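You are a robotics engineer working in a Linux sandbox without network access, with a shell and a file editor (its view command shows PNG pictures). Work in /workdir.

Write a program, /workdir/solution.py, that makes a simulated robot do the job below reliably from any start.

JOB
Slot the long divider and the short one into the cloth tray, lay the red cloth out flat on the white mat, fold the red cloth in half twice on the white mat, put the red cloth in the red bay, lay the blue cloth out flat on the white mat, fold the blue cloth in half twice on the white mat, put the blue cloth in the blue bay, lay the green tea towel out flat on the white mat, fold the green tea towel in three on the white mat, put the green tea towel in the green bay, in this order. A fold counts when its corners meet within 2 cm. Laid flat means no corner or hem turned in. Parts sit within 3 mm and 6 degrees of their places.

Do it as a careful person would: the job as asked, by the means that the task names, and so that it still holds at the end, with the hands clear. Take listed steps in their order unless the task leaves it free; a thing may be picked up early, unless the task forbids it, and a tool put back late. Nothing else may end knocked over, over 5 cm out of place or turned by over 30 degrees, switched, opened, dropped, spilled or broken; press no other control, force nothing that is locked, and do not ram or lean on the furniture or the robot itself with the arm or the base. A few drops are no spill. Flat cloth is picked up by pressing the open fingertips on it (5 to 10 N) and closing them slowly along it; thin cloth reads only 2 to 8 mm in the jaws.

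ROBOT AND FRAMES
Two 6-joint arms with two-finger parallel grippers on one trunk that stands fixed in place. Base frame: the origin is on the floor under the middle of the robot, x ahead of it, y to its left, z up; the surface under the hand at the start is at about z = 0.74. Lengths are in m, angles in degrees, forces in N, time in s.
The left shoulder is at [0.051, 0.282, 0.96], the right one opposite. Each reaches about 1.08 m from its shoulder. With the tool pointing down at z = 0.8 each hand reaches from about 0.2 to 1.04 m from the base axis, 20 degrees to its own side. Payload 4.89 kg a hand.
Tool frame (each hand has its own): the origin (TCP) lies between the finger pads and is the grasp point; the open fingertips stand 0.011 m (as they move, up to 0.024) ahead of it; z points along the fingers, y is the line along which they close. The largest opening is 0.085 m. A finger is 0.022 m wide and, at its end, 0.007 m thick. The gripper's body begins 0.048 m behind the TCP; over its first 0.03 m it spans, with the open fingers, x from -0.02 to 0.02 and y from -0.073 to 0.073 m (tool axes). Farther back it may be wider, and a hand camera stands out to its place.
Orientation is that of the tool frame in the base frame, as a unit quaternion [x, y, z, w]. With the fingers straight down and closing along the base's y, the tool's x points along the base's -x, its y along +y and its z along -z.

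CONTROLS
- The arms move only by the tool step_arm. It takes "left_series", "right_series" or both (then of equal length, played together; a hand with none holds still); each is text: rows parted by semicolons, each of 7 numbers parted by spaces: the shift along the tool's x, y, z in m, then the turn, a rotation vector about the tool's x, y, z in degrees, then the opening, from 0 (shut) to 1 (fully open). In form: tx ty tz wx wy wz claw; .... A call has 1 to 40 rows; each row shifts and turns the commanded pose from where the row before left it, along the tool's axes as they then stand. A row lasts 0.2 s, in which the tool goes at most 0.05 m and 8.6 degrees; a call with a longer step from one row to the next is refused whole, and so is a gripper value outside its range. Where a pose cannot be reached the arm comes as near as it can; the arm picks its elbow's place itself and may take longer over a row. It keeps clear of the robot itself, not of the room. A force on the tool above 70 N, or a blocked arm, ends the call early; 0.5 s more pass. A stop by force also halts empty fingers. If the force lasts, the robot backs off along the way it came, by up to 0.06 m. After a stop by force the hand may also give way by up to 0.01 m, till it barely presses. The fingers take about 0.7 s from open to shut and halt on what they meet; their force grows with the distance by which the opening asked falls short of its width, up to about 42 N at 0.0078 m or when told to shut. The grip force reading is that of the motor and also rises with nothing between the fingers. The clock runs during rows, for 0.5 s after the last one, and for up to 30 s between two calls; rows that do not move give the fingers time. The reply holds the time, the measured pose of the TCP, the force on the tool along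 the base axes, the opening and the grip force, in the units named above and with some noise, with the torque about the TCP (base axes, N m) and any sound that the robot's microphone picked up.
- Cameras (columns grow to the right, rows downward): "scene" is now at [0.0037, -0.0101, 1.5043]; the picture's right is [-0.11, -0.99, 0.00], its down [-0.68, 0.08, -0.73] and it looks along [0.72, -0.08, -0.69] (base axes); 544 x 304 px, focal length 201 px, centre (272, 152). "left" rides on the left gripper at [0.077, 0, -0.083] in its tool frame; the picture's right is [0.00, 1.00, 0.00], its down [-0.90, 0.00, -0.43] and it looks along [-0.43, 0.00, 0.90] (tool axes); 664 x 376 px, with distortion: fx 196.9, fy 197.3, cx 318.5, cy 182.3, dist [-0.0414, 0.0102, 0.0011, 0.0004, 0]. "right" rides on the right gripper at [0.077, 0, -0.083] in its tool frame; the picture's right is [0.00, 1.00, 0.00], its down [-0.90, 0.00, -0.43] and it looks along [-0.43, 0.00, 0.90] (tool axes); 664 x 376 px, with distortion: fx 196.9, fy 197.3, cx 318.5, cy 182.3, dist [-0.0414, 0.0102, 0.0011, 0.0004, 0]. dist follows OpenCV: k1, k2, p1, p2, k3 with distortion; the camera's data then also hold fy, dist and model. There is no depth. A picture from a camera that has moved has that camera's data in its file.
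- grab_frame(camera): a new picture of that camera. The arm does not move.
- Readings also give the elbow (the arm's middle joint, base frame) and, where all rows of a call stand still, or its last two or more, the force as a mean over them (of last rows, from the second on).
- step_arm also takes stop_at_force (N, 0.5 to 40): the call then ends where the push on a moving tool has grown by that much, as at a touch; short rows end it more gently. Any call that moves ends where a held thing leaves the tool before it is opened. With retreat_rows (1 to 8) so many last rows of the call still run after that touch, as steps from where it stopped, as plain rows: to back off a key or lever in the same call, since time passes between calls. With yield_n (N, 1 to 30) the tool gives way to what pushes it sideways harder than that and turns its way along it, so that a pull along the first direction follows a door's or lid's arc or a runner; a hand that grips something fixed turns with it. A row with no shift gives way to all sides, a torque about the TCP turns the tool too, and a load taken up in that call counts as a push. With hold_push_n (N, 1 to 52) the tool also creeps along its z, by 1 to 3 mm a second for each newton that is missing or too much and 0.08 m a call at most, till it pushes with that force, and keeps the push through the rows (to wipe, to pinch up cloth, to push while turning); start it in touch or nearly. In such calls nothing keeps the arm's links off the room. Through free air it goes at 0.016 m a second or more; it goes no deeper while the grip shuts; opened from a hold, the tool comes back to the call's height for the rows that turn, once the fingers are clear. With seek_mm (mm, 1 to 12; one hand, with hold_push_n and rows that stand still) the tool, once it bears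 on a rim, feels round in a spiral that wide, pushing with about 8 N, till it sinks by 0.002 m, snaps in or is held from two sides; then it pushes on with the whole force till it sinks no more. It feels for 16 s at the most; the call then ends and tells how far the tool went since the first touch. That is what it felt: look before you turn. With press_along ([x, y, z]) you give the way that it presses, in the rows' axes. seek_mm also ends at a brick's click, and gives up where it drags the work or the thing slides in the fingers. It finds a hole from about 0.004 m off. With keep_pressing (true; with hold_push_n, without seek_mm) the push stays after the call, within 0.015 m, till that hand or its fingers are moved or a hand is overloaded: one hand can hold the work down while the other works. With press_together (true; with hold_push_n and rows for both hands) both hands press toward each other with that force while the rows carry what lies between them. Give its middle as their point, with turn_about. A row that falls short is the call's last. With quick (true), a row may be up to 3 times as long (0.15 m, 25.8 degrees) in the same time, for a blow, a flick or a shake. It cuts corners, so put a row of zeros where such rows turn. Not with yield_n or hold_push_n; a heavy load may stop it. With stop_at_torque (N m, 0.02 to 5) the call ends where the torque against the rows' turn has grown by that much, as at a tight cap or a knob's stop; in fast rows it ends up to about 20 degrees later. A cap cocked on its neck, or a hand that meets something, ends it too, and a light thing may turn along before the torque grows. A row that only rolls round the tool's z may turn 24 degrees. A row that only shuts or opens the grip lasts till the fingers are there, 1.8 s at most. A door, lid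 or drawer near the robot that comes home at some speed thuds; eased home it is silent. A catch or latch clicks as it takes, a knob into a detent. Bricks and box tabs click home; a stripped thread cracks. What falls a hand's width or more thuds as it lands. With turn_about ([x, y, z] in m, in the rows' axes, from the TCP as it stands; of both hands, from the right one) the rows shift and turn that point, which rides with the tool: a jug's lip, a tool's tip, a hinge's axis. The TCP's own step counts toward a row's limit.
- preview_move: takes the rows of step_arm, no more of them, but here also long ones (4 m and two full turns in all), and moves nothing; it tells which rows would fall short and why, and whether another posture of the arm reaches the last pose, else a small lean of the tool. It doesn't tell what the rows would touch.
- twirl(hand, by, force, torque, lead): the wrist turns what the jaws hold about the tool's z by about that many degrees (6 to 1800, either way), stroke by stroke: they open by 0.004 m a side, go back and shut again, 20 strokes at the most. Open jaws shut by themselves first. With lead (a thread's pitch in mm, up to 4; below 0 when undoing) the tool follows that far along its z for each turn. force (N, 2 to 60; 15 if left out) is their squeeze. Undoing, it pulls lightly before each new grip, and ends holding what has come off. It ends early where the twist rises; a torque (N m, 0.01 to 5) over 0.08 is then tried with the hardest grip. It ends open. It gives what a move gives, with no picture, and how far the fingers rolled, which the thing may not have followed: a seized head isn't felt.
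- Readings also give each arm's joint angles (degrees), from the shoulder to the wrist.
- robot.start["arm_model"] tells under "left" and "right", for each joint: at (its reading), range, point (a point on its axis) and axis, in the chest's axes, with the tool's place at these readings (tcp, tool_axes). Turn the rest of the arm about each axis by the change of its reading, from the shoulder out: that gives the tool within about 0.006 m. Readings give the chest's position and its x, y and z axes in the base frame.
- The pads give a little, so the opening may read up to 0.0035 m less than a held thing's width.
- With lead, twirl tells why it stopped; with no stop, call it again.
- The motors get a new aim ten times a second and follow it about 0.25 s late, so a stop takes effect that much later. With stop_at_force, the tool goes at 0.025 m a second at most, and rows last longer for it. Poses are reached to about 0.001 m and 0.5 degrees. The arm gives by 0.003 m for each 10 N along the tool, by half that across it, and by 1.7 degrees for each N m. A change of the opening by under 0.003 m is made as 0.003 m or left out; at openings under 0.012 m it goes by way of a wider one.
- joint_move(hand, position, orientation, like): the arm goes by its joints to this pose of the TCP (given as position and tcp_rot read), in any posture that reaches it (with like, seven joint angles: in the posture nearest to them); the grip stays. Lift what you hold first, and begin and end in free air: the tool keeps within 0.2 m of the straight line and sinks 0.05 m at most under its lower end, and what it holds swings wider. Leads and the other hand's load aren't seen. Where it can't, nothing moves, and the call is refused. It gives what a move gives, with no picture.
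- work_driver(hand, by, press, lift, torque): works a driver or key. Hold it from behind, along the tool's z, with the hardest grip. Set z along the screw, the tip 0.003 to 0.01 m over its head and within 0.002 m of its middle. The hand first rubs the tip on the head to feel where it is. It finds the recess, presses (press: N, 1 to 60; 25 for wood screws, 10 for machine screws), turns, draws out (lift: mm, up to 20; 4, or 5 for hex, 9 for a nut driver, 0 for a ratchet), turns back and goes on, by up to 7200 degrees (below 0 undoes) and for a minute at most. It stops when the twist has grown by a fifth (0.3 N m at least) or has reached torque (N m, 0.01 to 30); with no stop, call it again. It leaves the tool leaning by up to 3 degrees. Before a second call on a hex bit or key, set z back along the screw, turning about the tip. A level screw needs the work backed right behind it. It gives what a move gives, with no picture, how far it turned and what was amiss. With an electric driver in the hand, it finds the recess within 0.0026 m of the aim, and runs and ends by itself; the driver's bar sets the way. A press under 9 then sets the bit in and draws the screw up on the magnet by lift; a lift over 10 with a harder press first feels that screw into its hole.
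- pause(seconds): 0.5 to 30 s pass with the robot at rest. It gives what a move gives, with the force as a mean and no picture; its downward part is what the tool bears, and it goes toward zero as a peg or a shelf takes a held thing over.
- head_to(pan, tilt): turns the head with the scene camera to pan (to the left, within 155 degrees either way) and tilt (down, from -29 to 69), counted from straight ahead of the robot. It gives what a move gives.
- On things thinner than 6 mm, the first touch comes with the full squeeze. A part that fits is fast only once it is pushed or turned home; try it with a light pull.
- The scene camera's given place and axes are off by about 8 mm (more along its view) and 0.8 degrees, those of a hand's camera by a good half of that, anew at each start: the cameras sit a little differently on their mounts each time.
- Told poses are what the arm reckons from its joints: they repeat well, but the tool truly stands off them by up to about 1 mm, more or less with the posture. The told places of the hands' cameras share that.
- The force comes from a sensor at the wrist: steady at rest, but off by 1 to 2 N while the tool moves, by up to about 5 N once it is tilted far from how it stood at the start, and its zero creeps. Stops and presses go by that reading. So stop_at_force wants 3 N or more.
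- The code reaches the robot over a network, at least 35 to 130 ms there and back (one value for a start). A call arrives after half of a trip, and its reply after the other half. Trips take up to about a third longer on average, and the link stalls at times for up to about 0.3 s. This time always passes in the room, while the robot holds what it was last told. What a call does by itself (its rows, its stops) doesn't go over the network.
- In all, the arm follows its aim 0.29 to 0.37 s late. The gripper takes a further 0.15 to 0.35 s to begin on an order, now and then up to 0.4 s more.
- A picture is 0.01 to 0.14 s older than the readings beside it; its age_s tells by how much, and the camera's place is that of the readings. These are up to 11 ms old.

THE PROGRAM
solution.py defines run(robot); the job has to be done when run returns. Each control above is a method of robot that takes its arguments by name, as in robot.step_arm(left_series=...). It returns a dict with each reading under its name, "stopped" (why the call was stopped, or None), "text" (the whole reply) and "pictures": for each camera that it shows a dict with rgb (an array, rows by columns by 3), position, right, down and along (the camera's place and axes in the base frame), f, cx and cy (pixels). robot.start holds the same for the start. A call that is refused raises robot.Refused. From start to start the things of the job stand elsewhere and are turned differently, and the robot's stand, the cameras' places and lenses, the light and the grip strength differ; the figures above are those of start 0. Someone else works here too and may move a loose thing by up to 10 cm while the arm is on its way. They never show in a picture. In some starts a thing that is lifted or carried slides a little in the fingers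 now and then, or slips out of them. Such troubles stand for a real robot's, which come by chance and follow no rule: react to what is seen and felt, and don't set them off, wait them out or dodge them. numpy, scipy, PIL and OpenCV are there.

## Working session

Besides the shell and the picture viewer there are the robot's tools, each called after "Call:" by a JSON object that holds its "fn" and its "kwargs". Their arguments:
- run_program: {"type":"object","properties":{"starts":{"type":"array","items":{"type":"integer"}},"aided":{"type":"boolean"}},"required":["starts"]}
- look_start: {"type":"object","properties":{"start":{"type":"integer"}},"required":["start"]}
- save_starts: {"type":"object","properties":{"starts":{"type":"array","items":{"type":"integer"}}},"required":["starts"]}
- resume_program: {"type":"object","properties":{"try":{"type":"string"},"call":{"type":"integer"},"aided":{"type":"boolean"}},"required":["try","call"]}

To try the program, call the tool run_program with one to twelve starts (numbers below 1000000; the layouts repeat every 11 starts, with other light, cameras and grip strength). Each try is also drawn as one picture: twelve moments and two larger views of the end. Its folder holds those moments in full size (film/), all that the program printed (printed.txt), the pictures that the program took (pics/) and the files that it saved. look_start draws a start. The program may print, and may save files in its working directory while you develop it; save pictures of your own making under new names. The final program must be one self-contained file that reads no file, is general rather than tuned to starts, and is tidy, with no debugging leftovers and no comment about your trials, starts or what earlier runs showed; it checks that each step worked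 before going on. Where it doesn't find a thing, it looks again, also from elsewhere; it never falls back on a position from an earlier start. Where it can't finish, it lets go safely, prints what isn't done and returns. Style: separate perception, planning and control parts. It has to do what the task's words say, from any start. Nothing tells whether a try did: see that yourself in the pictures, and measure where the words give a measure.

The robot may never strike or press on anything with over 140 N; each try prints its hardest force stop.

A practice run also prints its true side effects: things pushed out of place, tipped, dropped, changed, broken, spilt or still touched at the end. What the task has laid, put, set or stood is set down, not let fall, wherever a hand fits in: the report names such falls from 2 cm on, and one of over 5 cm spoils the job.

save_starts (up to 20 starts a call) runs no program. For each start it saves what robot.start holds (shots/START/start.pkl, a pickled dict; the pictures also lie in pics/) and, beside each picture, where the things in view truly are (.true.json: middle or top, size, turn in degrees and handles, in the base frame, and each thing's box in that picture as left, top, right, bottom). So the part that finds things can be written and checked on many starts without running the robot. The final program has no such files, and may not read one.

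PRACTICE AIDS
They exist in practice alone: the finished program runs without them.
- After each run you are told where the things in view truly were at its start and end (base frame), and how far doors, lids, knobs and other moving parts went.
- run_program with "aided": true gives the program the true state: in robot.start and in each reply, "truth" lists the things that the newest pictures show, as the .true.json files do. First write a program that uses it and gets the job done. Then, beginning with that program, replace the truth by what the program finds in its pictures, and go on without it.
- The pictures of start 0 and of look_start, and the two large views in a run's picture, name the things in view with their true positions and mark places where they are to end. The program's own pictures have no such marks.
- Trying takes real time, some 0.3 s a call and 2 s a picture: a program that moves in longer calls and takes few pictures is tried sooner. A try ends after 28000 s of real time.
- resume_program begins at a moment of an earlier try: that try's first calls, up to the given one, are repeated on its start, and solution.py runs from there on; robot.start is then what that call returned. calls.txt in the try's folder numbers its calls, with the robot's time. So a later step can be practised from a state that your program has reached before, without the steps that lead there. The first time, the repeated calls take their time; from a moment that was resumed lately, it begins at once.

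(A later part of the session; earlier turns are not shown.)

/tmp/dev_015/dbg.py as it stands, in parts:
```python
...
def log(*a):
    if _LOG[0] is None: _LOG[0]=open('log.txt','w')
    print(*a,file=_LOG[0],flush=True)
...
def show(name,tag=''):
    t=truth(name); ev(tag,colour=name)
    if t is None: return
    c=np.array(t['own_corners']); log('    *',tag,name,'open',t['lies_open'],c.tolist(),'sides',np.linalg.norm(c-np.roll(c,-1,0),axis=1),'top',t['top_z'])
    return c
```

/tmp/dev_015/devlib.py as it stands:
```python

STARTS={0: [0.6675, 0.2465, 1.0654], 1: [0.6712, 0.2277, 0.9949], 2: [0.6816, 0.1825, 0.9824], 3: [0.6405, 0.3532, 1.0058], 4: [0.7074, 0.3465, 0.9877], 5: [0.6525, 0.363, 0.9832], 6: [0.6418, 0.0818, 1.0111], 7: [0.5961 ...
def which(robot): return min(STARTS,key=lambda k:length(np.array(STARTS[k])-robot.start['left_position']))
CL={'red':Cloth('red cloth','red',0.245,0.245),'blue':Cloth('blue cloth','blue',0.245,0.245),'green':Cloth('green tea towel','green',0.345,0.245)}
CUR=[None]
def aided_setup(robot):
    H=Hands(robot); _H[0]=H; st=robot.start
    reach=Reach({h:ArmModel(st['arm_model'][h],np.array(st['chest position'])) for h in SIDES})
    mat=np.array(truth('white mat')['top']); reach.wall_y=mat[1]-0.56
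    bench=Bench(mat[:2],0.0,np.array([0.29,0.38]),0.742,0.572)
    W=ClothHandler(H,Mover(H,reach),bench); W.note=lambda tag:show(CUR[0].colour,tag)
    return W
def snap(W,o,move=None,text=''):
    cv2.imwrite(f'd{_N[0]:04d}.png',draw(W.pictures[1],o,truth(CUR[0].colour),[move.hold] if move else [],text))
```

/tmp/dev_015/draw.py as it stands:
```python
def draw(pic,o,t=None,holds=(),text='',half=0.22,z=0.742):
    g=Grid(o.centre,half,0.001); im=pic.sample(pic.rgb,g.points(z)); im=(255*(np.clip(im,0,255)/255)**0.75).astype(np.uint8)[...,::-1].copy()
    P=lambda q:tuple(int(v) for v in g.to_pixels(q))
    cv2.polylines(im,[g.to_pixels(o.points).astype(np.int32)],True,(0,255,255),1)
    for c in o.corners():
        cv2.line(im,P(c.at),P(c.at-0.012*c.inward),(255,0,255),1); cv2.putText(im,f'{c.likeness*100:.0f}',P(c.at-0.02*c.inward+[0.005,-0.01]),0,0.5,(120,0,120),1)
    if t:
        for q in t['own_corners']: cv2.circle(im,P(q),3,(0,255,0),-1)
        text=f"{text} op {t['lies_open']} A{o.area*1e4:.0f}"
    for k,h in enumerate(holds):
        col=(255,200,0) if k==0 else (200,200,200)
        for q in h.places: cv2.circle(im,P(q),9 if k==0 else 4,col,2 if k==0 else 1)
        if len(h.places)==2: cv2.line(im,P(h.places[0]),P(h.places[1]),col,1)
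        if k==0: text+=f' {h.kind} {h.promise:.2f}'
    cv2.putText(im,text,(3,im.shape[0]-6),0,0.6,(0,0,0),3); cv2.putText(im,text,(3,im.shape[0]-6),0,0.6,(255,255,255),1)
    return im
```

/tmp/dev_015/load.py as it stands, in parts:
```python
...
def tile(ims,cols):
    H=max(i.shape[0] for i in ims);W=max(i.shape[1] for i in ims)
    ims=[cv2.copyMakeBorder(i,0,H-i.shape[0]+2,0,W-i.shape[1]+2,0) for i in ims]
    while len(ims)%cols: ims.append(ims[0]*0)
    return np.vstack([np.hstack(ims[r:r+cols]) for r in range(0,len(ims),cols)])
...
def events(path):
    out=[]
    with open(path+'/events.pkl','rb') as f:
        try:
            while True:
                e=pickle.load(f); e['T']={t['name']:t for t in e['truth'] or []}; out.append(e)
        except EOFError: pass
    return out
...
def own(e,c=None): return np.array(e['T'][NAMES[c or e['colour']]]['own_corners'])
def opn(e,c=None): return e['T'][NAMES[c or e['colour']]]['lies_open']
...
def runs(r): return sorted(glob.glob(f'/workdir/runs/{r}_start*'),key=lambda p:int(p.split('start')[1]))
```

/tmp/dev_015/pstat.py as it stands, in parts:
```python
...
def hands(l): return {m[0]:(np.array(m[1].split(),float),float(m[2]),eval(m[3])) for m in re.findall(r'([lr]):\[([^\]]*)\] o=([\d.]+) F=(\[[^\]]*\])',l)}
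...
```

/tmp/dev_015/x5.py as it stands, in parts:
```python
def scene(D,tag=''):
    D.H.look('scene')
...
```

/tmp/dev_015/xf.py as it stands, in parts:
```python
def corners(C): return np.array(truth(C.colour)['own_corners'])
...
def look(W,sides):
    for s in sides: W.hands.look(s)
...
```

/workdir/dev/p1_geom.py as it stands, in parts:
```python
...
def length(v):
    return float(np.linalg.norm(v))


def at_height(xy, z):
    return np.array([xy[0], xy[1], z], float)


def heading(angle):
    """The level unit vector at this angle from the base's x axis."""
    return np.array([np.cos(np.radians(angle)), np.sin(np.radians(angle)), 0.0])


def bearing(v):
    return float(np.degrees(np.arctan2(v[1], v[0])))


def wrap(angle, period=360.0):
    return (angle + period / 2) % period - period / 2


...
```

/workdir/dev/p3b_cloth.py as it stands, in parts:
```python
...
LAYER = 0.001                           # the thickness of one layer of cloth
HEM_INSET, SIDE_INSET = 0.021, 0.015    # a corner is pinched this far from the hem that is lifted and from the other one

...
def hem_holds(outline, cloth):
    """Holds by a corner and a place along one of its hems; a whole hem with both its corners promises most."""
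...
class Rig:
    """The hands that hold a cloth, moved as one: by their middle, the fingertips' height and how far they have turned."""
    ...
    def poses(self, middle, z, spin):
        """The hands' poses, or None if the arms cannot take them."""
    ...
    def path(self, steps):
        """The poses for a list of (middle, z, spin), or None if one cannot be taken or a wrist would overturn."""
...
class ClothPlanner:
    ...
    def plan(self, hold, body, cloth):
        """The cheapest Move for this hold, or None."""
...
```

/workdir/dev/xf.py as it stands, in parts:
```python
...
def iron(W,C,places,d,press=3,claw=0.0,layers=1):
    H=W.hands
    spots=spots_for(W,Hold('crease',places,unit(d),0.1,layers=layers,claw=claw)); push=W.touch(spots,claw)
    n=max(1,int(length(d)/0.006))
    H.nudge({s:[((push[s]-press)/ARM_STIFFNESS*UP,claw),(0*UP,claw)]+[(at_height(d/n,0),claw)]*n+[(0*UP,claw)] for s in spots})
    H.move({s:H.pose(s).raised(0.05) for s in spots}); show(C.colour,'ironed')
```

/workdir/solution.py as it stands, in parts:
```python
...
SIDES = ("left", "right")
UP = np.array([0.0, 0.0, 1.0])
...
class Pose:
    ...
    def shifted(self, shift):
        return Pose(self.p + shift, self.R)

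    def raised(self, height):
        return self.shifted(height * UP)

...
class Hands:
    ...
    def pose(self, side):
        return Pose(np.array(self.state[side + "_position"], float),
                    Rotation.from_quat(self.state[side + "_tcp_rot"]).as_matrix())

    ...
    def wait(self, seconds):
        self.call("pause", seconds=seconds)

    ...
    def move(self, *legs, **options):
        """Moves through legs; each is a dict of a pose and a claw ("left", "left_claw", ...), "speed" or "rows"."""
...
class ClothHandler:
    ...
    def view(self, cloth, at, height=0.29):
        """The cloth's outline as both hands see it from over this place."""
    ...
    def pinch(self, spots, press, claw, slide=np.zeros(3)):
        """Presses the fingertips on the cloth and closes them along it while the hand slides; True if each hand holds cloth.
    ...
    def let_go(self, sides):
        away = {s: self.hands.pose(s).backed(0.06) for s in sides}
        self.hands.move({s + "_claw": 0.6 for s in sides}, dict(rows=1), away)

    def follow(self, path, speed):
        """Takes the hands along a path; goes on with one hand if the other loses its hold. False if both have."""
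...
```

View /workdir/v/a.png

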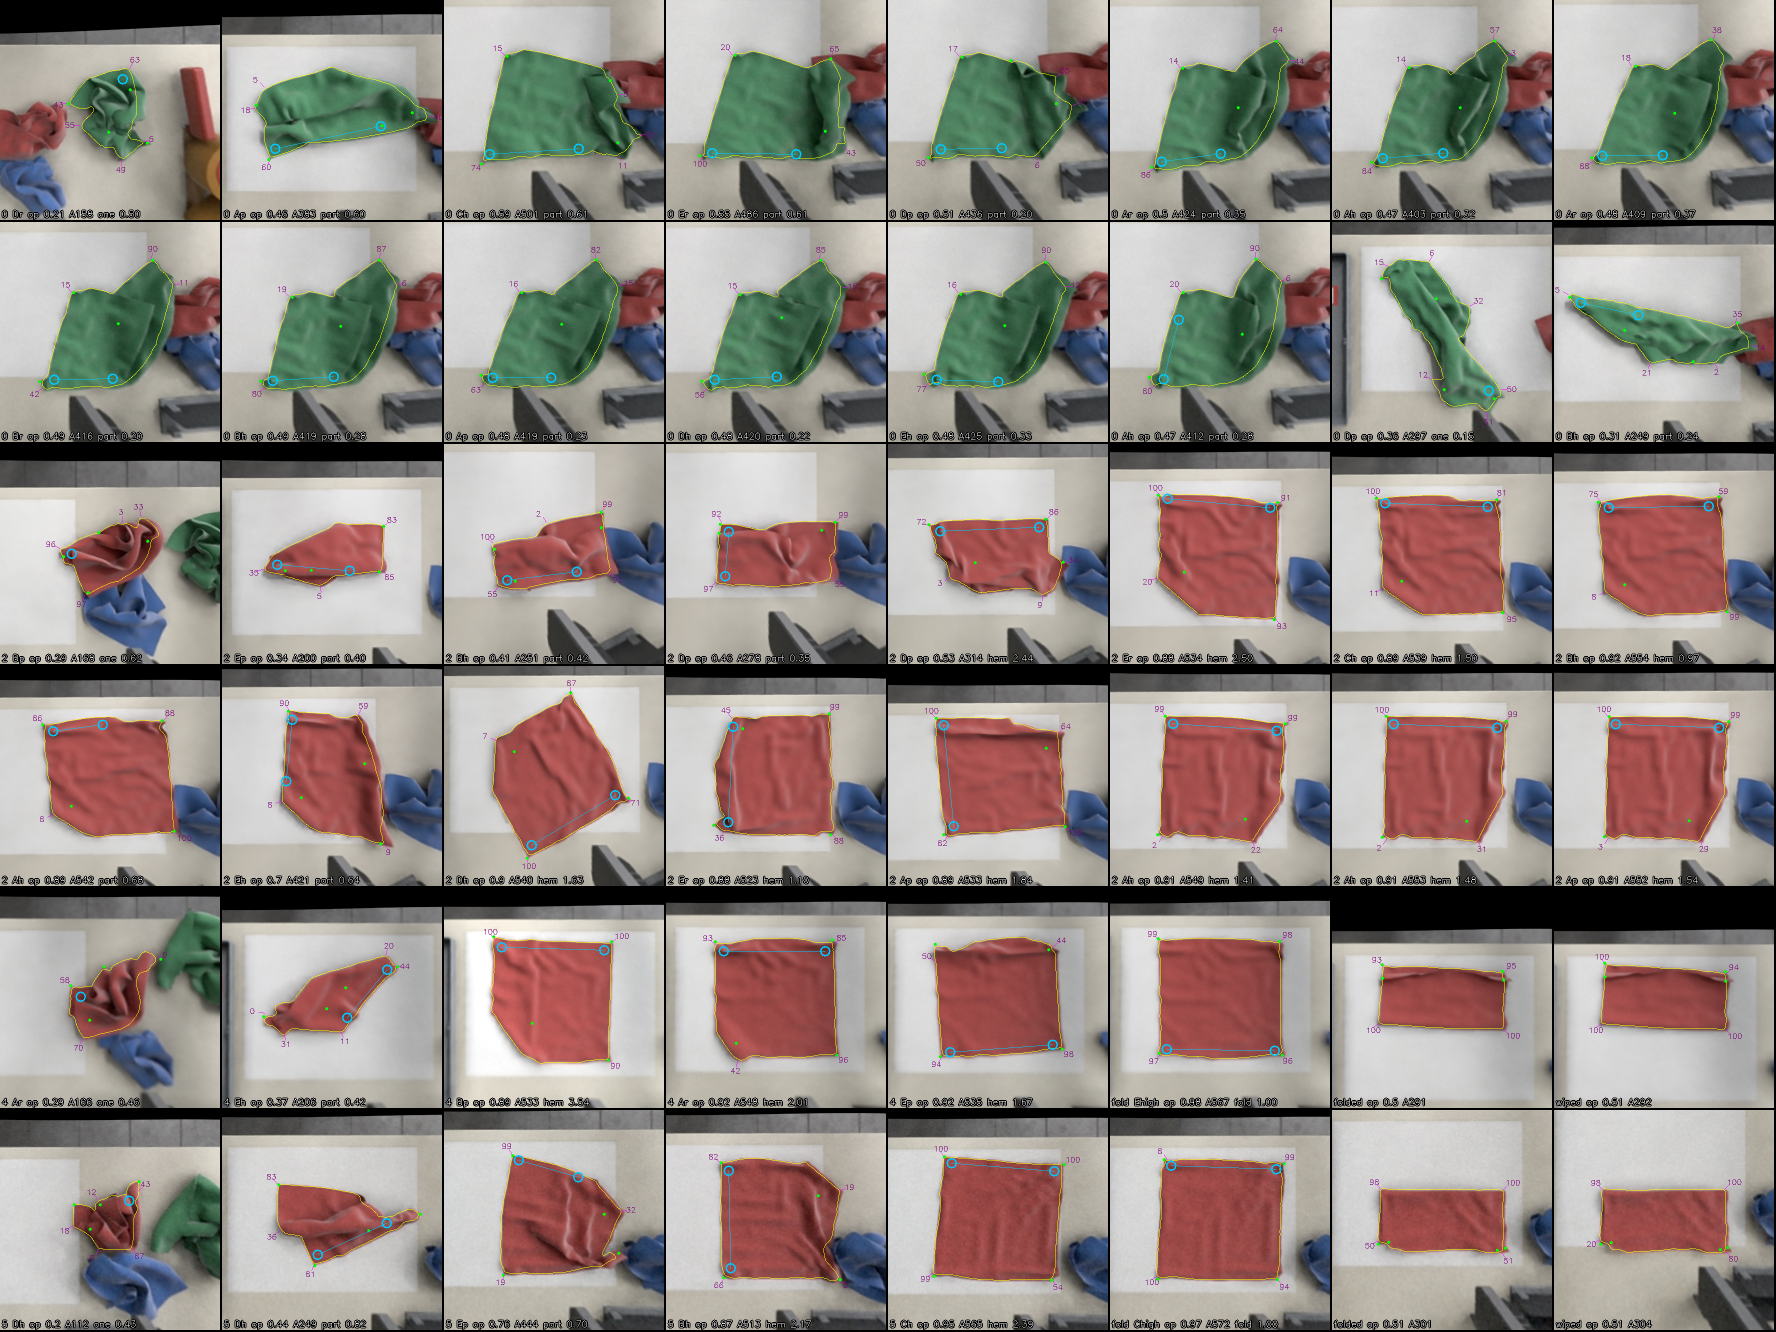

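```bash
cd /workdir; grep -l quick dev/*.py; cat > /tmp/v6.py <<'E'
exec(open('/workdir/dev/load.py').read())
for r in runs('013')+runs('012'):
    E=events(r)
    for i,e in enumerate(E):
        if e['ev']=='plan' and e['hold']['kind']=='hem':
            seq={x['ev']:x for x in E[i+1:i+4][::-1]}; 
            if 'lifted' not in seq or 'laid' not in seq: continue
            v=E[i-1]; col=seq['lifted']['colour']
            nxt=[x for x in E[i+1:] if x['ev']=='view']
            if not nxt: continue
            c0=own(v,col); P=np.array(e['hold']['places']); held=np.argsort(np.linalg.norm(c0[:,None,:2]-P[None],axis=2).min(1))[:2]; free=[k for k in range(4) if k not in held]
            def drop(c): return [round(min(length(c[k]-c[h]) for h in held)*1000) for k in free]
            c1=own(seq['lifted']); c2=own(nxt[0]); draw=round(wrap(bearing(e['hold']['outward'])+e['spin']))
            if min(drop(c0))<215 or min(drop(c2))<215: print(r[-7:],col[:3],e['n'],'draw',draw,'before',drop(c0),opn(v,col),'hang',drop(c1),'after',drop(c2),opn(nxt[0]),'o',[round(o*1e4) for o in seq['lifted']['open'].values()])
E
python3 /tmp/v6.py
```

```text
dev/fake2.py
dev/p4_ctl.py
dev/x2.py
_start2 red 65 draw -180 before [93, 120] 0.53 hang [219, 201] after [234, 163] 0.88 o [24, 24]
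_start2 red 74 draw -180 before [234, 163] 0.88 hang [206, 198] after [226, 174] 0.89 o [29, 24]
_start2 red 83 draw -180 before [226, 174] 0.89 hang [194, 213] after [231, 173] 0.92 o [29, 19]
_start2 red 92 draw -180 before [231, 173] 0.92 hang [191, 199] after [222, 173] 0.89 o [31, 29]
_start2 red 119 draw 0 before [240, 215] 0.9 hang [222, 197] after [242, 202] 0.88 o [24, 17]
_start2 red 128 draw -180 before [235, 176] 0.88 hang [192, 160] after [233, 162] 0.89 o [29, 24]
_start2 red 137 draw -180 before [244, 228] 0.89 hang [205, 188] after [237, 207] 0.91 o [17, 17]
_start2 red 146 draw -180 before [237, 207] 0.91 hang [200, 195] after [242, 215] 0.91 o [19, 12]
_start2 red 155 draw -180 before [242, 215] 0.91 hang [200, 203] after [240, 213] 0.91 o [24, 17]
_start2 red 164 draw -180 before [240, 213] 0.91 hang [200, 204] after [239, 210] 0.9 o [24, 17]
_start2 red 173 draw -180 before [239, 210] 0.9 hang [205, 209] after [234, 204] 0.9 o [24, 29]
_start2 red 182 draw -180 before [234, 204] 0.9 hang [198, 212] after [235, 202] 0.91 o [24, 29]
_start2 red 191 draw -180 before [235, 202] 0.91 hang [202, 190] after [236, 172] 0.83 o [17, 24]
_start3 gre 163 draw 0 before [201, 188] 0.65 hang [197, 184] after [201, 172] 0.66 o [23, 27]
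_start3 gre 172 draw 0 before [201, 172] 0.66 hang [187, 184] after [210, 173] 0.67 o [27, 23]
_start4 red 47 draw -180 before [237, 189] 0.89 hang [207, 205] after [230, 207] 0.92 o [24, 28]
_start4 red 56 draw -180 before [230, 207] 0.92 hang [179, 193] after [201, 225] 0.92 o [18, 24]
_start4 red 65 draw 0 before [201, 225] 0.92 hang [205, 221] after [228, 229] 0.98 o [24, 24]
_start4 red 104 draw 0 before [152, 208] 0.78 hang [207, 212] after [222, 221] 0.95 o [21, 24]
_start4 red 205 draw -180 before [25, 12] 0.46 hang [232, 197] after [235, 216] 0.94 o [18, 21]
_start4 red 214 draw 0 before [235, 216] 0.94 hang [204, 189] after [233, 185] 0.87 o [24, 24]
_start4 red 223 draw 0 before [233, 185] 0.87 hang [193, 185] after [226, 178] 0.86 o [24, 24]
_start4 red 232 draw 0 before [226, 178] 0.86 hang [177, 166] after [203, 172] 0.83 o [28, 28]
_start4 red 241 draw 0 before [203, 172] 0.83 hang [192, 182] after [193, 178] 0.82 o [28, 28]
_start4 red 250 draw 0 before [193, 178] 0.82 hang [195, 188] after [199, 180] 0.83 o [24, 28]
_start4 red 259 draw 0 before [199, 180] 0.83 hang [189, 186] after [202, 181] 0.83 o [28, 28]
_start4 red 269 draw -180 before [202, 181] 0.83 hang [206, 180] after [175, 208] 0.86 o [28, 28]
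_start4 red 278 draw 0 before [175, 208] 0.86 hang [180, 214] after [186, 209] 0.89 o [24, 24]
_start4 red 287 draw 0 before [186, 209] 0.89 hang [180, 214] after [187, 208] 0.88 o [24, 24]
_start4 red 296 draw 0 before [187, 208] 0.88 hang [191, 171] after [189, 196] 0.85 o [77, 28]
_start4 red 305 draw 0 before [189, 196] 0.85 hang [188, 186] after [189, 203] 0.86 o [59, 24]
_start4 red 314 draw 0 before [189, 203] 0.86 hang [190, 186] after [168, 165] 0.76 o [32, 28]
_start5 red 57 draw 0 before [233, 205] 0.87 hang [209, 217] after [232, 240] 0.95 o [29, 20]
_start5 red 114 draw -180 before [226, 171] 0.83 hang [231, 226] after [230, 219] 0.97 o [24, 15]
_start5 red 123 draw -180 before [230, 219] 0.97 hang [197, 191] after [213, 215] 0.93 o [29, 24]
_start5 red 199 draw 90 before [87, 149] 0.6 hang [224, 211] after [238, 229] 0.93 o [20, 20]
_start5 red 208 draw 0 before [227, 227] 0.93 hang [220, 187] after [228, 204] 0.91 o [20, 24]
_start5 red 217 draw 0 before [228, 204] 0.91 hang [217, 184] after [224, 195] 0.89 o [29, 24]
_start5 red 226 draw 0 before [224, 195] 0.89 hang [199, 183] after [216, 193] 0.86 o [33, 24]
_start5 red 236 draw 0 before [216, 193] 0.86 hang [196, 183] after [212, 193] 0.86 o [33, 24]
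_start5 red 245 draw 0 before [212, 193] 0.86 hang [196, 183] after [213, 196] 0.85 o [33, 24]
_start5 red 264 draw -180 before [193, 198] 0.84 hang [220, 198] after [232, 207] 0.94 o [20, 24]
_start8 red 47 draw 180 before [127, 147] 0.6 hang [245, 221] after [245, 236] 0.98 o [23, 17]
_start8 red 111 draw 0 before [54, 52] 0.44 hang [66, 63] after [22, 35] 0.5 o [23, 23]
_start8 red 120 draw 180 before [22, 35] 0.5 hang [180, 197] after [191, 197] 0.86 o [26, 26]
_start8 red 129 draw 0 before [197, 191] 0.86 hang [185, 199] after [222, 230] 0.96 o [23, 13]
_start8 red 138 draw 180 before [230, 222] 0.96 hang [219, 209] after [231, 212] 0.96 o [23, 23]
_start8 red 187 draw 180 before [74, 49] 0.37 hang [88, 66] after [93, 41] 0.41 o [26, 20]
_start8 red 196 draw 0 before [41, 93] 0.41 hang [231, 223] after [229, 218] 0.95 o [20, 20]
_start8 red 214 draw 0 before [222, 215] 0.93 hang [192, 202] after [225, 211] 0.93 o [23, 26]
_start8 red 223 draw 0 before [225, 211] 0.93 hang [199, 182] after [226, 200] 0.91 o [26, 23]
_start8 red 232 draw 0 before [226, 200] 0.91 hang [201, 185] after [225, 195] 0.94 o [7, 23]
_start8 red 277 draw 180 before [33, 17] 0.4 hang [175, 11] after [24, 14] 0.38 o [56, 23]
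_start8 red 302 draw 180 before [19, 21] 0.4 hang [210, 23] after [120, 14] 0.44 o [40, 20]
_start8 red 311 draw 180 before [120, 14] 0.44 hang [204, 6] after [119, 8] 0.45 o [26, 23]
_start9 red 95 draw -90 before [170, 242] 0.82 hang [217, 217] after [238, 232] 0.96 o [20, 20]
start15 gre 47 draw 0 before [150, 268] 0.66 hang [315, 275] after [334, 319] 0.94 o [21, 24]
start15 gre 84 draw 0 before [142, 184] 0.74 hang [131, 199] after [129, 191] 0.72 o [32, 32]
start19 gre 92 draw -90 before [154, 211] 0.83 hang [188, 202] after [178, 210] 0.93 o [20, 31]
start19 gre 109 draw -90 before [184, 214] 0.93 hang [181, 126] after [137, 102] 0.27 o [23, 0]
start19 gre 239 draw 0 before [169, 227] 0.56 hang [236, 244] after [235, 254] 0.76 o [31, 23]Traceback (most recent call last):
  File "/tmp/v6.py", line 3, in <module>
    E=events(r)
  File "<string>", line 26, in events
FileNotFoundError: [Errno 2] No such file or directory: '/workdir/runs/012_start0/events.pkl'
```

```bash
cd /workdir; cat > /tmp/v6.py <<'E'
exec(open('/workdir/dev/load.py').read())
for r in runs('013'):
    E=events(r)
    for i,e in enumerate(E):
        if e['ev']=='plan' and e['hold']['kind']=='hem':
            seq={x['ev']:x for x in E[i+1:i+4][::-1]}; 
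            if 'lifted' not in seq or 'laid' not in seq: continue
            v=E[i-1]; col=seq['lifted']['colour']
            if col!='red' or opn(v,col)<0.8: continue
            c0=own(v,col); P=np.array(e['hold']['places']); held=np.argsort(np.linalg.norm(c0[:,None,:2]-P[None],axis=2).min(1))[:2]; free=[k for k in range(4) if k not in held]
            draw=bearing(e['hold']['outward'])+e['spin']; d=heading(draw); o=at_height(e['hold']['outward'],0)
            L=seq['lifted']; tip=np.mean([p+0.024*R[:,2] for p,R in L['poses'].values()],axis=0); c1=own(L)
            D=seq['laid']; tip2=np.mean([p+0.024*R[:,2] for p,R in D['poses'].values()],axis=0); c2=own(D)
            f=lambda a:(np.array(a)*1000).round().astype(int).tolist()
            print(r[-2:],e['n'],'dr',round(wrap(draw)),'spin',round(e['spin']),'before back',f((at_height(P.mean(0),0)-c0[free])@o),'z',f(c0[free,2]-0.742),'| hang down',f(tip[2]-c1[free,2]),'fwd',f((c1[free]-tip)@d),'clear',f(c1[free,2]-0.742),'| laid back',f((tip2-c2[free])@d),'z',f(c2[free,2]-0.742))
E
python3 /tmp/v6.py | head -64; grep -n -B3 -A6 quick dev/x2.py | head -50
```

```text
t2 74 dr -180 spin 5 before back [223, 143] z [1, 4] | hang down [205, 199] fwd [22, 19] clear [51, 57] | laid back [207, 143] z [1, 1]
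t2 83 dr -180 spin 2 before back [212, 154] z [1, 1] | hang down [191, 209] fwd [13, 28] clear [59, 41] | laid back [208, 154] z [-1, 1]
t2 92 dr -180 spin -1 before back [212, 154] z [-1, 1] | hang down [188, 188] fwd [16, 38] clear [60, 60] | laid back [194, 143] z [7, 1]
t2 119 dr 0 spin -30 before back [223, 179] z [5, 1] | hang down [219, 208] fwd [-36, -30] clear [26, 37] | laid back [221, 193] z [2, 3]
t2 128 dr -180 spin -87 before back [207, 191] z [1, 2] | hang down [192, 175] fwd [5, 15] clear [63, 80] | laid back [194, 179] z [1, 1]
t2 137 dr -180 spin -96 before back [222, 200] z [1, 1] | hang down [210, 195] fwd [21, 9] clear [38, 53] | laid back [209, 181] z [1, 1]
t2 146 dr -180 spin 4 before back [223, 180] z [1, 1] | hang down [220, 194] fwd [-2, 12] clear [26, 52] | laid back [217, 185] z [1, 1]
t2 155 dr -180 spin 2 before back [227, 189] z [1, 2] | hang down [221, 195] fwd [0, 12] clear [27, 53] | laid back [215, 184] z [1, 1]
t2 164 dr -180 spin 2 before back [226, 187] z [1, 1] | hang down [221, 198] fwd [-12, 9] clear [27, 50] | laid back [215, 184] z [1, 1]
t2 173 dr -180 spin 3 before back [224, 185] z [1, 3] | hang down [210, 191] fwd [2, 33] clear [38, 57] | laid back [211, 169] z [1, 1]
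t2 182 dr -180 spin -1 before back [213, 174] z [2, 1] | hang down [198, 189] fwd [8, 46] clear [50, 59] | laid back [197, 164] z [1, 1]
t2 191 dr -180 spin 4 before back [219, 172] z [2, 1] | hang down [211, 197] fwd [-7, 22] clear [35, 49] | laid back [211, 167] z [2, 1]
t4 47 dr -180 spin 2 before back [220, 151] z [3, 3] | hang down [205, 198] fwd [6, 37] clear [43, 50] | laid back [207, 182] z [2, 1]
t4 56 dr -180 spin 0 before back [208, 184] z [2, 1] | hang down [196, 201] fwd [16, 39] clear [52, 47] | laid back [192, 208] z [1, 1]
t4 65 dr 0 spin -4 before back [190, 218] z [1, 1] | hang down [203, 220] fwd [-8, -25] clear [52, 35] | laid back [213, 218] z [3, 2]
t4 114 dr 0 spin 5 before back [214, 202] z [13, 13] | hang down [199, 216] fwd [-32, -39] clear [48, 31] | laid back [208, 210] z [13, 13]
t4 123 dr 0 spin 3 before back [217, 206] z [13, 13] | hang down [202, 206] fwd [-46, -41] clear [46, 42] | laid back [202, 207] z [13, 13]
t4 214 dr 0 spin 7 before back [217, 198] z [6, 7] | hang down [204, 202] fwd [-28, -15] clear [45, 47] | laid back [206, 198] z [6, 2]
t4 223 dr 0 spin 1 before back [208, 195] z [6, 2] | hang down [203, 186] fwd [-23, -17] clear [45, 62] | laid back [207, 184] z [6, 2]
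t4 232 dr 0 spin 0 before back [206, 182] z [6, 2] | hang down [179, 178] fwd [-33, -12] clear [69, 70] | laid back [193, 174] z [6, 2]
t4 241 dr 0 spin -2 before back [191, 181] z [6, 2] | hang down [181, 172] fwd [-16, -10] clear [65, 74] | laid back [182, 174] z [6, 2]
t4 250 dr 0 spin 2 before back [198, 180] z [6, 2] | hang down [192, 175] fwd [-22, -12] clear [53, 70] | laid back [195, 173] z [6, 2]
t4 259 dr 0 spin 0 before back [205, 184] z [6, 2] | hang down [187, 173] fwd [-31, -20] clear [63, 77] | laid back [195, 173] z [6, 2]
t4 269 dr -180 spin -5 before back [183, 165] z [1, 10] | hang down [203, 177] fwd [13, 12] clear [45, 71] | laid back [161, 186] z [1, 1]
t4 278 dr 0 spin -4 before back [182, 208] z [1, 2] | hang down [179, 213] fwd [-3, -21] clear [72, 38] | laid back [181, 216] z [1, 1]
t4 287 dr 0 spin 7 before back [197, 203] z [1, 1] | hang down [191, 212] fwd [-20, -27] clear [57, 36] | laid back [197, 213] z [1, 1]
t4 296 dr 0 spin 2 before back [198, 207] z [1, 1] | hang down [182, 171] fwd [19, 11] clear [69, 80] | laid back [189, 187] z [1, 1]
t4 305 dr 0 spin 0 before back [196, 194] z [1, 1] | hang down [180, 185] fwd [-11, -12] clear [67, 62] | laid back [189, 188] z [1, 1]
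t4 314 dr 0 spin -1 before back [202, 204] z [1, 1] | hang down [182, 186] fwd [-4, -21] clear [73, 69] | laid back [165, 153] z [1, 3]
t5 57 dr 0 spin 88 before back [217, 179] z [2, 1] | hang down [210, 220] fwd [-9, 13] clear [42, 32] | laid back [207, 223] z [-1, 2]
t5 67 dr -180 spin 5 before back [228, 217] z [1, 1] | hang down [213, 212] fwd [10, 19] clear [39, 40] | laid back [211, 215] z [1, 1]
t5 114 dr -180 spin -2 before back [214, 158] z [1, 1] | hang down [215, 219] fwd [-7, -15] clear [36, 32] | laid back [215, 211] z [7, 19]
t5 123 dr -180 spin 0 before back [208, 204] z [6, 20] | hang down [202, 196] fwd [-1, -3] clear [45, 51] | laid back [197, 189] z [6, 20]
t5 132 dr 0 spin 87 before back [235, 231] z [6, 2] | hang down [225, 225] fwd [-6, -1] clear [29, 29] | laid back [220, 223] z [7, 4]
t5 208 dr 0 spin -1 before back [220, 206] z [10, 1] | hang down [212, 195] fwd [-22, 8] clear [35, 52] | laid back [221, 197] z [8, 1]
t5 217 dr 0 spin -1 before back [222, 204] z [9, 1] | hang down [207, 184] fwd [-18, 13] clear [48, 71] | laid back [208, 184] z [9, 1]
t5 226 dr 0 spin 0 before back [216, 190] z [9, 1] | hang down [196, 182] fwd [-27, 8] clear [52, 66] | laid back [198, 182] z [8, 1]
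t5 236 dr 0 spin 1 before back [209, 189] z [9, 1] | hang down [196, 183] fwd [-21, 9] clear [51, 64] | laid back [199, 182] z [9, 1]
t5 245 dr 0 spin -1 before back [207, 195] z [9, 1] | hang down [196, 182] fwd [-19, 5] clear [53, 67] | laid back [198, 184] z [8, 1]
t5 264 dr -180 spin 1 before back [194, 186] z [1, 0] | hang down [218, 194] fwd [21, 4] clear [38, 62] | laid back [223, 190] z [1, 1]
t5 317 dr -180 spin 4 before back [215, 205] z [3, 13] | hang down [206, 204] fwd [0, -3] clear [42, 44] | laid back [202, 196] z [3, 14]
t8 56 dr 0 spin -3 before back [222, 231] z [1, 6] | hang down [215, 216] fwd [-24, -50] clear [36, 35] | laid back [220, 223] z [1, 6]
t8 65 dr 180 spin 0 before back [225, 220] z [11, 2] | hang down [222, 216] fwd [-7, 17] clear [27, 33] | laid back [220, 218] z [8, 1]
t8 129 dr 0 spin 2 before back [188, 173] z [5, 1] | hang down [191, 206] fwd [0, -8] clear [57, 42] | laid back [202, 220] z [1, 2]
t8 138 dr 180 spin 4 before back [223, 215] z [7, 1] | hang down [220, 208] fwd [11, 22] clear [36, 48] | laid back [219, 206] z [8, 1]
t8 205 dr 0 spin -3 before back [211, 206] z [4, 17] | hang down [206, 202] fwd [-21, -39] clear [41, 45] | laid back [203, 202] z [4, 17]
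t8 214 dr 0 spin -2 before back [205, 197] z [4, 17] | hang down [191, 190] fwd [-21, -38] clear [57, 58] | laid back [191, 190] z [4, 17]
t8 223 dr 0 spin -2 before back [205, 195] z [4, 17] | hang down [204, 176] fwd [-25, -51] clear [44, 72] | laid back [206, 183] z [4, 17]
t8 232 dr 0 spin 0 before back [207, 185] z [4, 17] | hang down [204, 197] fwd [-19, -41] clear [43, 50] | laid back [203, 195] z [4, 17]
t8 329 dr 180 spin -1 before back [202, 216] z [1, 1] | hang down [246, 189] fwd [-54, 54] clear [1, 58] | laid back [251, 145] z [-1, 14]
t9 95 dr -90 spin -1 before back [128, 227] z [0, -1] | hang down [216, 219] fwd [31, 2] clear [32, 29] | laid back [225, 211] z [8, 1]
17-    for k,dv in enumerate([np.array([0,0,0.07]),np.array([0,0.06,0]),np.array([0.06,0,0])]):
18-        legs=[]
19-        for i in range(4): legs+=[dict(left=top.shifted(dv)),dict(left=top.shifted(-dv))]
20:        H.move(*legs,dict(left=top),dict(rows=1),quick=True); show(N,'shaken%d'%k)
21-        H.wait(1.5); H.look('right'); c=show(N,'shaken%d'%k)
22-    H.wait(2); c=show(N)
23-    k=min((1,3),key=lambda k:c[k][2]); q=c[k]
24-    G=Pose(q+[0,0,0.012],tool_down(35,70)); G=G.backed(-0.0)
25-    H.move(dict(right=G.backed(0.1),right_claw=0.7),dict(right=G.backed(0.005),speed=0.1)); show(N)
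26-    H.look('right')
```

```bash
cd /workdir; sed -i 's/W\.touch(/W.mover.touch(/' dev/xf.py; sed -i 's/HEM_INSET, SIDE_INSET = 0.021, 0.015 /HEM_INSET, SIDE_INSET = 0.015, 0.015 /' dev/p3b_cloth.py; cat dev/build.sh; grep -n "grab_frame\|\* view" runs/013_start2/log.txt | sed -n 14,36p | cut -c1-120
cat > dev/x12.py <<'E'
def hangs(W,C,tag,d):
    c=corners(C); tip=np.mean([p.p+0.024*p.R[:,2] for p in W.hands.poses().values()],axis=0)
    log('   ',tag,'down',((tip[2]-c[:,2])*1000).round(),'x',((c[:,0]-tip[0])*1000).round(),'y',((c[:,1]-tip[1])*1000).round())
def run(robot):
  try:
    W=aided_setup(robot); H=W.hands; C=CUR[0]=CL['red']; c=corners(C)[:,:2]; show('red','start'); work=c.mean(0)
    o=W.view(C,work); snap(W,o,None,'start')
    h=max((h for h in hem_holds(o,C) if h.kind=='hem'),key=lambda h:h.promise); h.claw,h.slide=0.45,0.015
    m=W.planner.plan(h,o.centre,C); rig=Rig(W.reach,m.spots); d=at_height(h.outward,0)
    W.pinch(m.spots,5,h.claw,-d*h.slide); W.follow(rig.path(m.rise[:4]),0.18)
    H.move({s:H.pose(s).raised(0.1) for s in SIDES},dict(rows=3)); hangs(W,C,'hang',d); H.look('scene'); top=H.poses()
    for name,dv,n,k in (('z1',0.07*UP,1,4),('x1',0.07*d,1,4),('x2',0.1*d,2,3),('z2',0.09*UP,1,1)):
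        legs=[]
        for i in range(k): legs+=[dict({s:top[s].shifted(dv*sg) for s in SIDES},rows=n) for sg in (1,-1)]
        r=H.move(*legs,top,dict(rows=1),quick=True); hangs(W,C,name+str(r),d); H.wait(1.5); hangs(W,C,'  still',d); H.look('scene')
    W.follow(rig.path(m.rise[4:]+m.fall),0.15); W.let_go(SIDES)
    o=W.view(C,work); snap(W,o,None,'end'); show('red','end')
  except Exception: log(traceback.format_exc())
  log('real',time.time()-_T0)
E
dev/build.sh dev/dbg.py dev/draw.py dev/devlib.py dev/xf.py dev/x12.py; python3 -c "import ast;ast.parse(open('/workdir/solution.py').read())"
```

```text
#!/bin/bash
# usage: build.sh [extra files]; the parts first, then the extras
cd /workdir; cat dev/p[0-9]*.py "$@" > solution.py; python3 -m py_compile solution.py && wc -l solution.py
30:[28] grab_frame right 1s t=49.9  
31:    * view red open 0.29 [[0.679, 0.156, 0.741], [0.662, 0.058, 0.741], [0.71, -0.012, 0.743], [0.782, 0.037, 0.743]]
43:[37] grab_frame left 1s t=76.0  
44:[38] grab_frame right 1s t=76.0  
45:    * view red open 0.34 [[0.759, -0.074, 0.743], [0.668, -0.065, 0.744], [0.757, -0.262, 0.751], [0.756, -0.21, 0.74
56:[46] grab_frame left 1s t=102.0  
57:[47] grab_frame right 1s t=102.0  
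58:    * view red open 0.41 [[0.716, 0.023, 0.747], [0.747, 0.023, 0.744], [0.79, -0.19, 0.743], [0.854, -0.149, 0.743]]
69:[55] grab_frame left 1s t=128.2  
70:[56] grab_frame right 1s t=128.2  
71:    * view red open 0.46 [[0.734, 0.048, 0.749], [0.75, 0.021, 0.749], [0.756, -0.184, 0.744], [0.738, -0.182, 0.746]
82:[64] grab_frame left 1s t=155.6  
83:[65] grab_frame right 1s t=155.6  
84:    * view red open 0.53 [[0.78, 0.028, 0.757], [0.694, -0.007, 0.748], [0.705, -0.241, 0.743], [0.781, -0.148, 0.743
95:[73] grab_frame left 1s t=178.8  
96:[74] grab_frame right 1s t=178.8  
97:    * view red open 0.88 [[0.872, -0.004, 0.743], [0.638, 0.003, 0.743], [0.623, -0.236, 0.749], [0.777, -0.184, 0.74
108:[82] grab_frame left 1s t=205.0  
109:[83] grab_frame right 1s t=205.0  
110:    * view red open 0.89 [[0.848, 0.011, 0.743], [0.622, -0.001, 0.743], [0.619, -0.242, 0.743], [0.785, -0.191, 0.7
121:[91] grab_frame left 1s t=234.6  
122:[92] grab_frame right 1s t=234.6  
123:    * view red open 0.92 [[0.852, 0.024, 0.741], [0.622, 0.007, 0.743], [0.633, -0.234, 0.747], [0.798, -0.181, 0.74
2027 solution.py
```

Call:
{"fn": "resume_program", "kwargs": {"try": "013_start2", "call": 74, "aided": true}}

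```text
start 2: the program ran to its end; ended at 222 s after 26 calls; force stops 0; side effects: none; picture: runs/017_start2/film.png
truly, at the start (base frame, m): long divider middle [1.031, 0.042, 0.771], turned -63.0 degrees; short divider middle [0.992, 0.022, 0.771], turned -63.0 degrees; red cloth middle [0.696, 0.089, 0.758], its own corners [[0.679, 0.156, 0.741], [0.662, 0.058, 0.741], [0.71, -0.012, 0.743], [0.782, 0.037, 0.743]], 29% lying open; white mat top [0.74, -0.18, 0.742], turned -90.0 degrees; red bay top [0.692, -0.47, 0.744], turned -90.0 degrees; blue cloth middle [0.811, 0.104, 0.759], its own corners [[0.837, 0.093, 0.741], [0.747, 0.033, 0.741], [0.911, 0.165, 0.741], [0.812, 0.191, 0.741]], 33% lying open; blue bay top [0.692, -0.63, 0.744], turned -90.0 degrees; green tea towel middle [0.708, 0.274, 0.757], its own corners [[0.766, 0.348, 0.751], [0.744, 0.271, 0.741], [0.687, 0.19, 0.745], [0.659, 0.314, 0.741]], 21% lying open; green bay top [0.851, -0.55, 0.744], turned -90.0 degrees; red tape gun middle [0.764, 0.454, 0.769], turned 10.0 degrees; divider stand middle [1.011, 0.032, 0.751], turned -63.0 degrees; cloth tray middle [0.77, -0.55, 0.757], turned -90.0 degrees
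truly, at the end (base frame, m): long divider middle [1.031, 0.042, 0.771], turned -63.0 degrees; short divider middle [0.992, 0.022, 0.771], turned -63.0 degrees; red cloth middle [0.746, -0.098, 0.746], its own corners [[0.844, -0.224, 0.747], [0.847, -0.002, 0.743], [0.631, 0.028, 0.745], [0.623, -0.212, 0.743]], 88% lying open; white mat top [0.74, -0.18, 0.742], turned -90.0 degrees; red bay top [0.692, -0.47, 0.744], turned -90.0 degrees; blue cloth middle [0.811, 0.103, 0.758], its own corners [[0.837, 0.092, 0.741], [0.749, 0.027, 0.741], [0.911, 0.165, 0.741], [0.812, 0.191, 0.741]], 34% lying open; blue bay top [0.692, -0.63, 0.744], turned -90.0 degrees; green tea towel middle [0.708, 0.274, 0.757], its own corners [[0.766, 0.348, 0.751], [0.744, 0.271, 0.741], [0.687, 0.19, 0.745], [0.659, 0.314, 0.741]], 21% lying open; green bay top [0.851, -0.55, 0.744], turned -90.0 degrees; divider stand middle [1.011, 0.032, 0.751], turned -63.0 degrees; cloth tray middle [0.77, -0.55, 0.757], turned -90.0 degrees
truly, parts that move: brown carton right bottom flap turns from 90 (shut) to 0 (open) degrees: -0 at the start, -0 to -0 on the way, -0 at the end; brown carton back bottom flap turns from 90 (shut) to 0 (open) degrees: 0 at the start, 0 to 0 on the way, 0 at the end
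```

```bash
cd /workdir; grep -v "^\[" runs/017_start2/log.txt | cut -c1-220; grep "^\[" runs/017_start2/log.txt | cut -c1-150 | sed -n 8,14p; python3 - <<'E'
exec(open('/workdir/dev/load.py').read())
ims=[cv2.imread(f) for f in sorted(glob.glob('runs/017_start2/d*.png'))]
ims+=[cv2.resize(cv2.imread(f)[40:190,170:330],(440,440),interpolation=cv2.INTER_CUBIC) for f in sorted(glob.glob('runs/017_start2/g*scene.png'))[::4]]
cv2.imwrite('/tmp/a.png',tile(ims,4))
E
```

```text
    * start red open 0.88 [[0.872, -0.004, 0.743], [0.638, 0.003, 0.743], [0.623, -0.236, 0.749], [0.777, -0.184, 0.746]] sides [0.234 0.24  0.163 0.204] top 0.758
    hang down [ 12. -11. 195. 216.] x [ 115. -108. -138.   73.] y [ -2.   3. -16.  20.]
    z1None down [ 42. -42. 151. 226.] x [ 108. -106. -179.   12.] y [ -2.   3. -30.  37.]
      still down [ 41. -43. 154. 228.] x [ 107. -106. -169.   11.] y [ -2.   3. -32.  23.]
    x1None down [  9.  -8. 196. 206.] x [ 111. -107. -115.   78.] y [-33.  35.  75.  23.]
      still down [  9.  -9. 199. 215.] x [ 111. -107. -135.   76.] y [-33.  35.  44. -13.]
    x2None down [  9.  -9. 198. 214.] x [ 109. -106. -130.   76.] y [-38.  39.  57.  -8.]
      still down [  9.  -9. 198. 214.] x [ 109. -106. -131.   76.] y [-38.  39.  54. -10.]
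    z2None down [ 44. -44. 159. 227.] x [ 106. -106. -159.   14.] y [-1.  5. -0. 34.]
      still down [ 44. -44. 156. 229.] x [ 106. -106. -164.    9.] y [ -1.   5. -21.  19.]
    * end red open 0.88 [[0.844, -0.224, 0.747], [0.847, -0.002, 0.743], [0.631, 0.028, 0.745], [0.623, -0.212, 0.743]] sides [0.222 0.218 0.24  0.221] top 0.765
real 374.18167996406555
[8] step_arm  2s t=194.1 l:[ 0.649 -0.061  1.082] o=0.0041 F=[0.6, -1.0, -0.8] r:[ 0.838 -0.066  1.058] o=0.0091 F=[0.4, -0.5, -0.3] right hand out of
[9] grab_frame scene 1s t=194.1  GAP 0.027 (13, 11)
[10] step_arm  2s t=195.1 l:[ 0.651 -0.061  1.151] o=0.0041 F=[5.2, -0.4, -2.2] r:[ 0.836 -0.067  1.063] o=0.0091 F=[-3.7, -0.8, 1.3] right hand out o
[11] pause  4s t=197.1  GAP 0.014 (14, 11)
[12] grab_frame scene 1s t=197.1  GAP 0.014 (14, 11)
[13] step_arm  3s t=198.3 l:[0.649 0.009 1.083] o=0.0041 F=[2.8, -1.6, -0.2] r:[ 0.835 -0.06   1.062] o=0.0091 F=[-2.4, -0.3, 0.3] right hand out of r
[14] pause  4s t=200.4  
```

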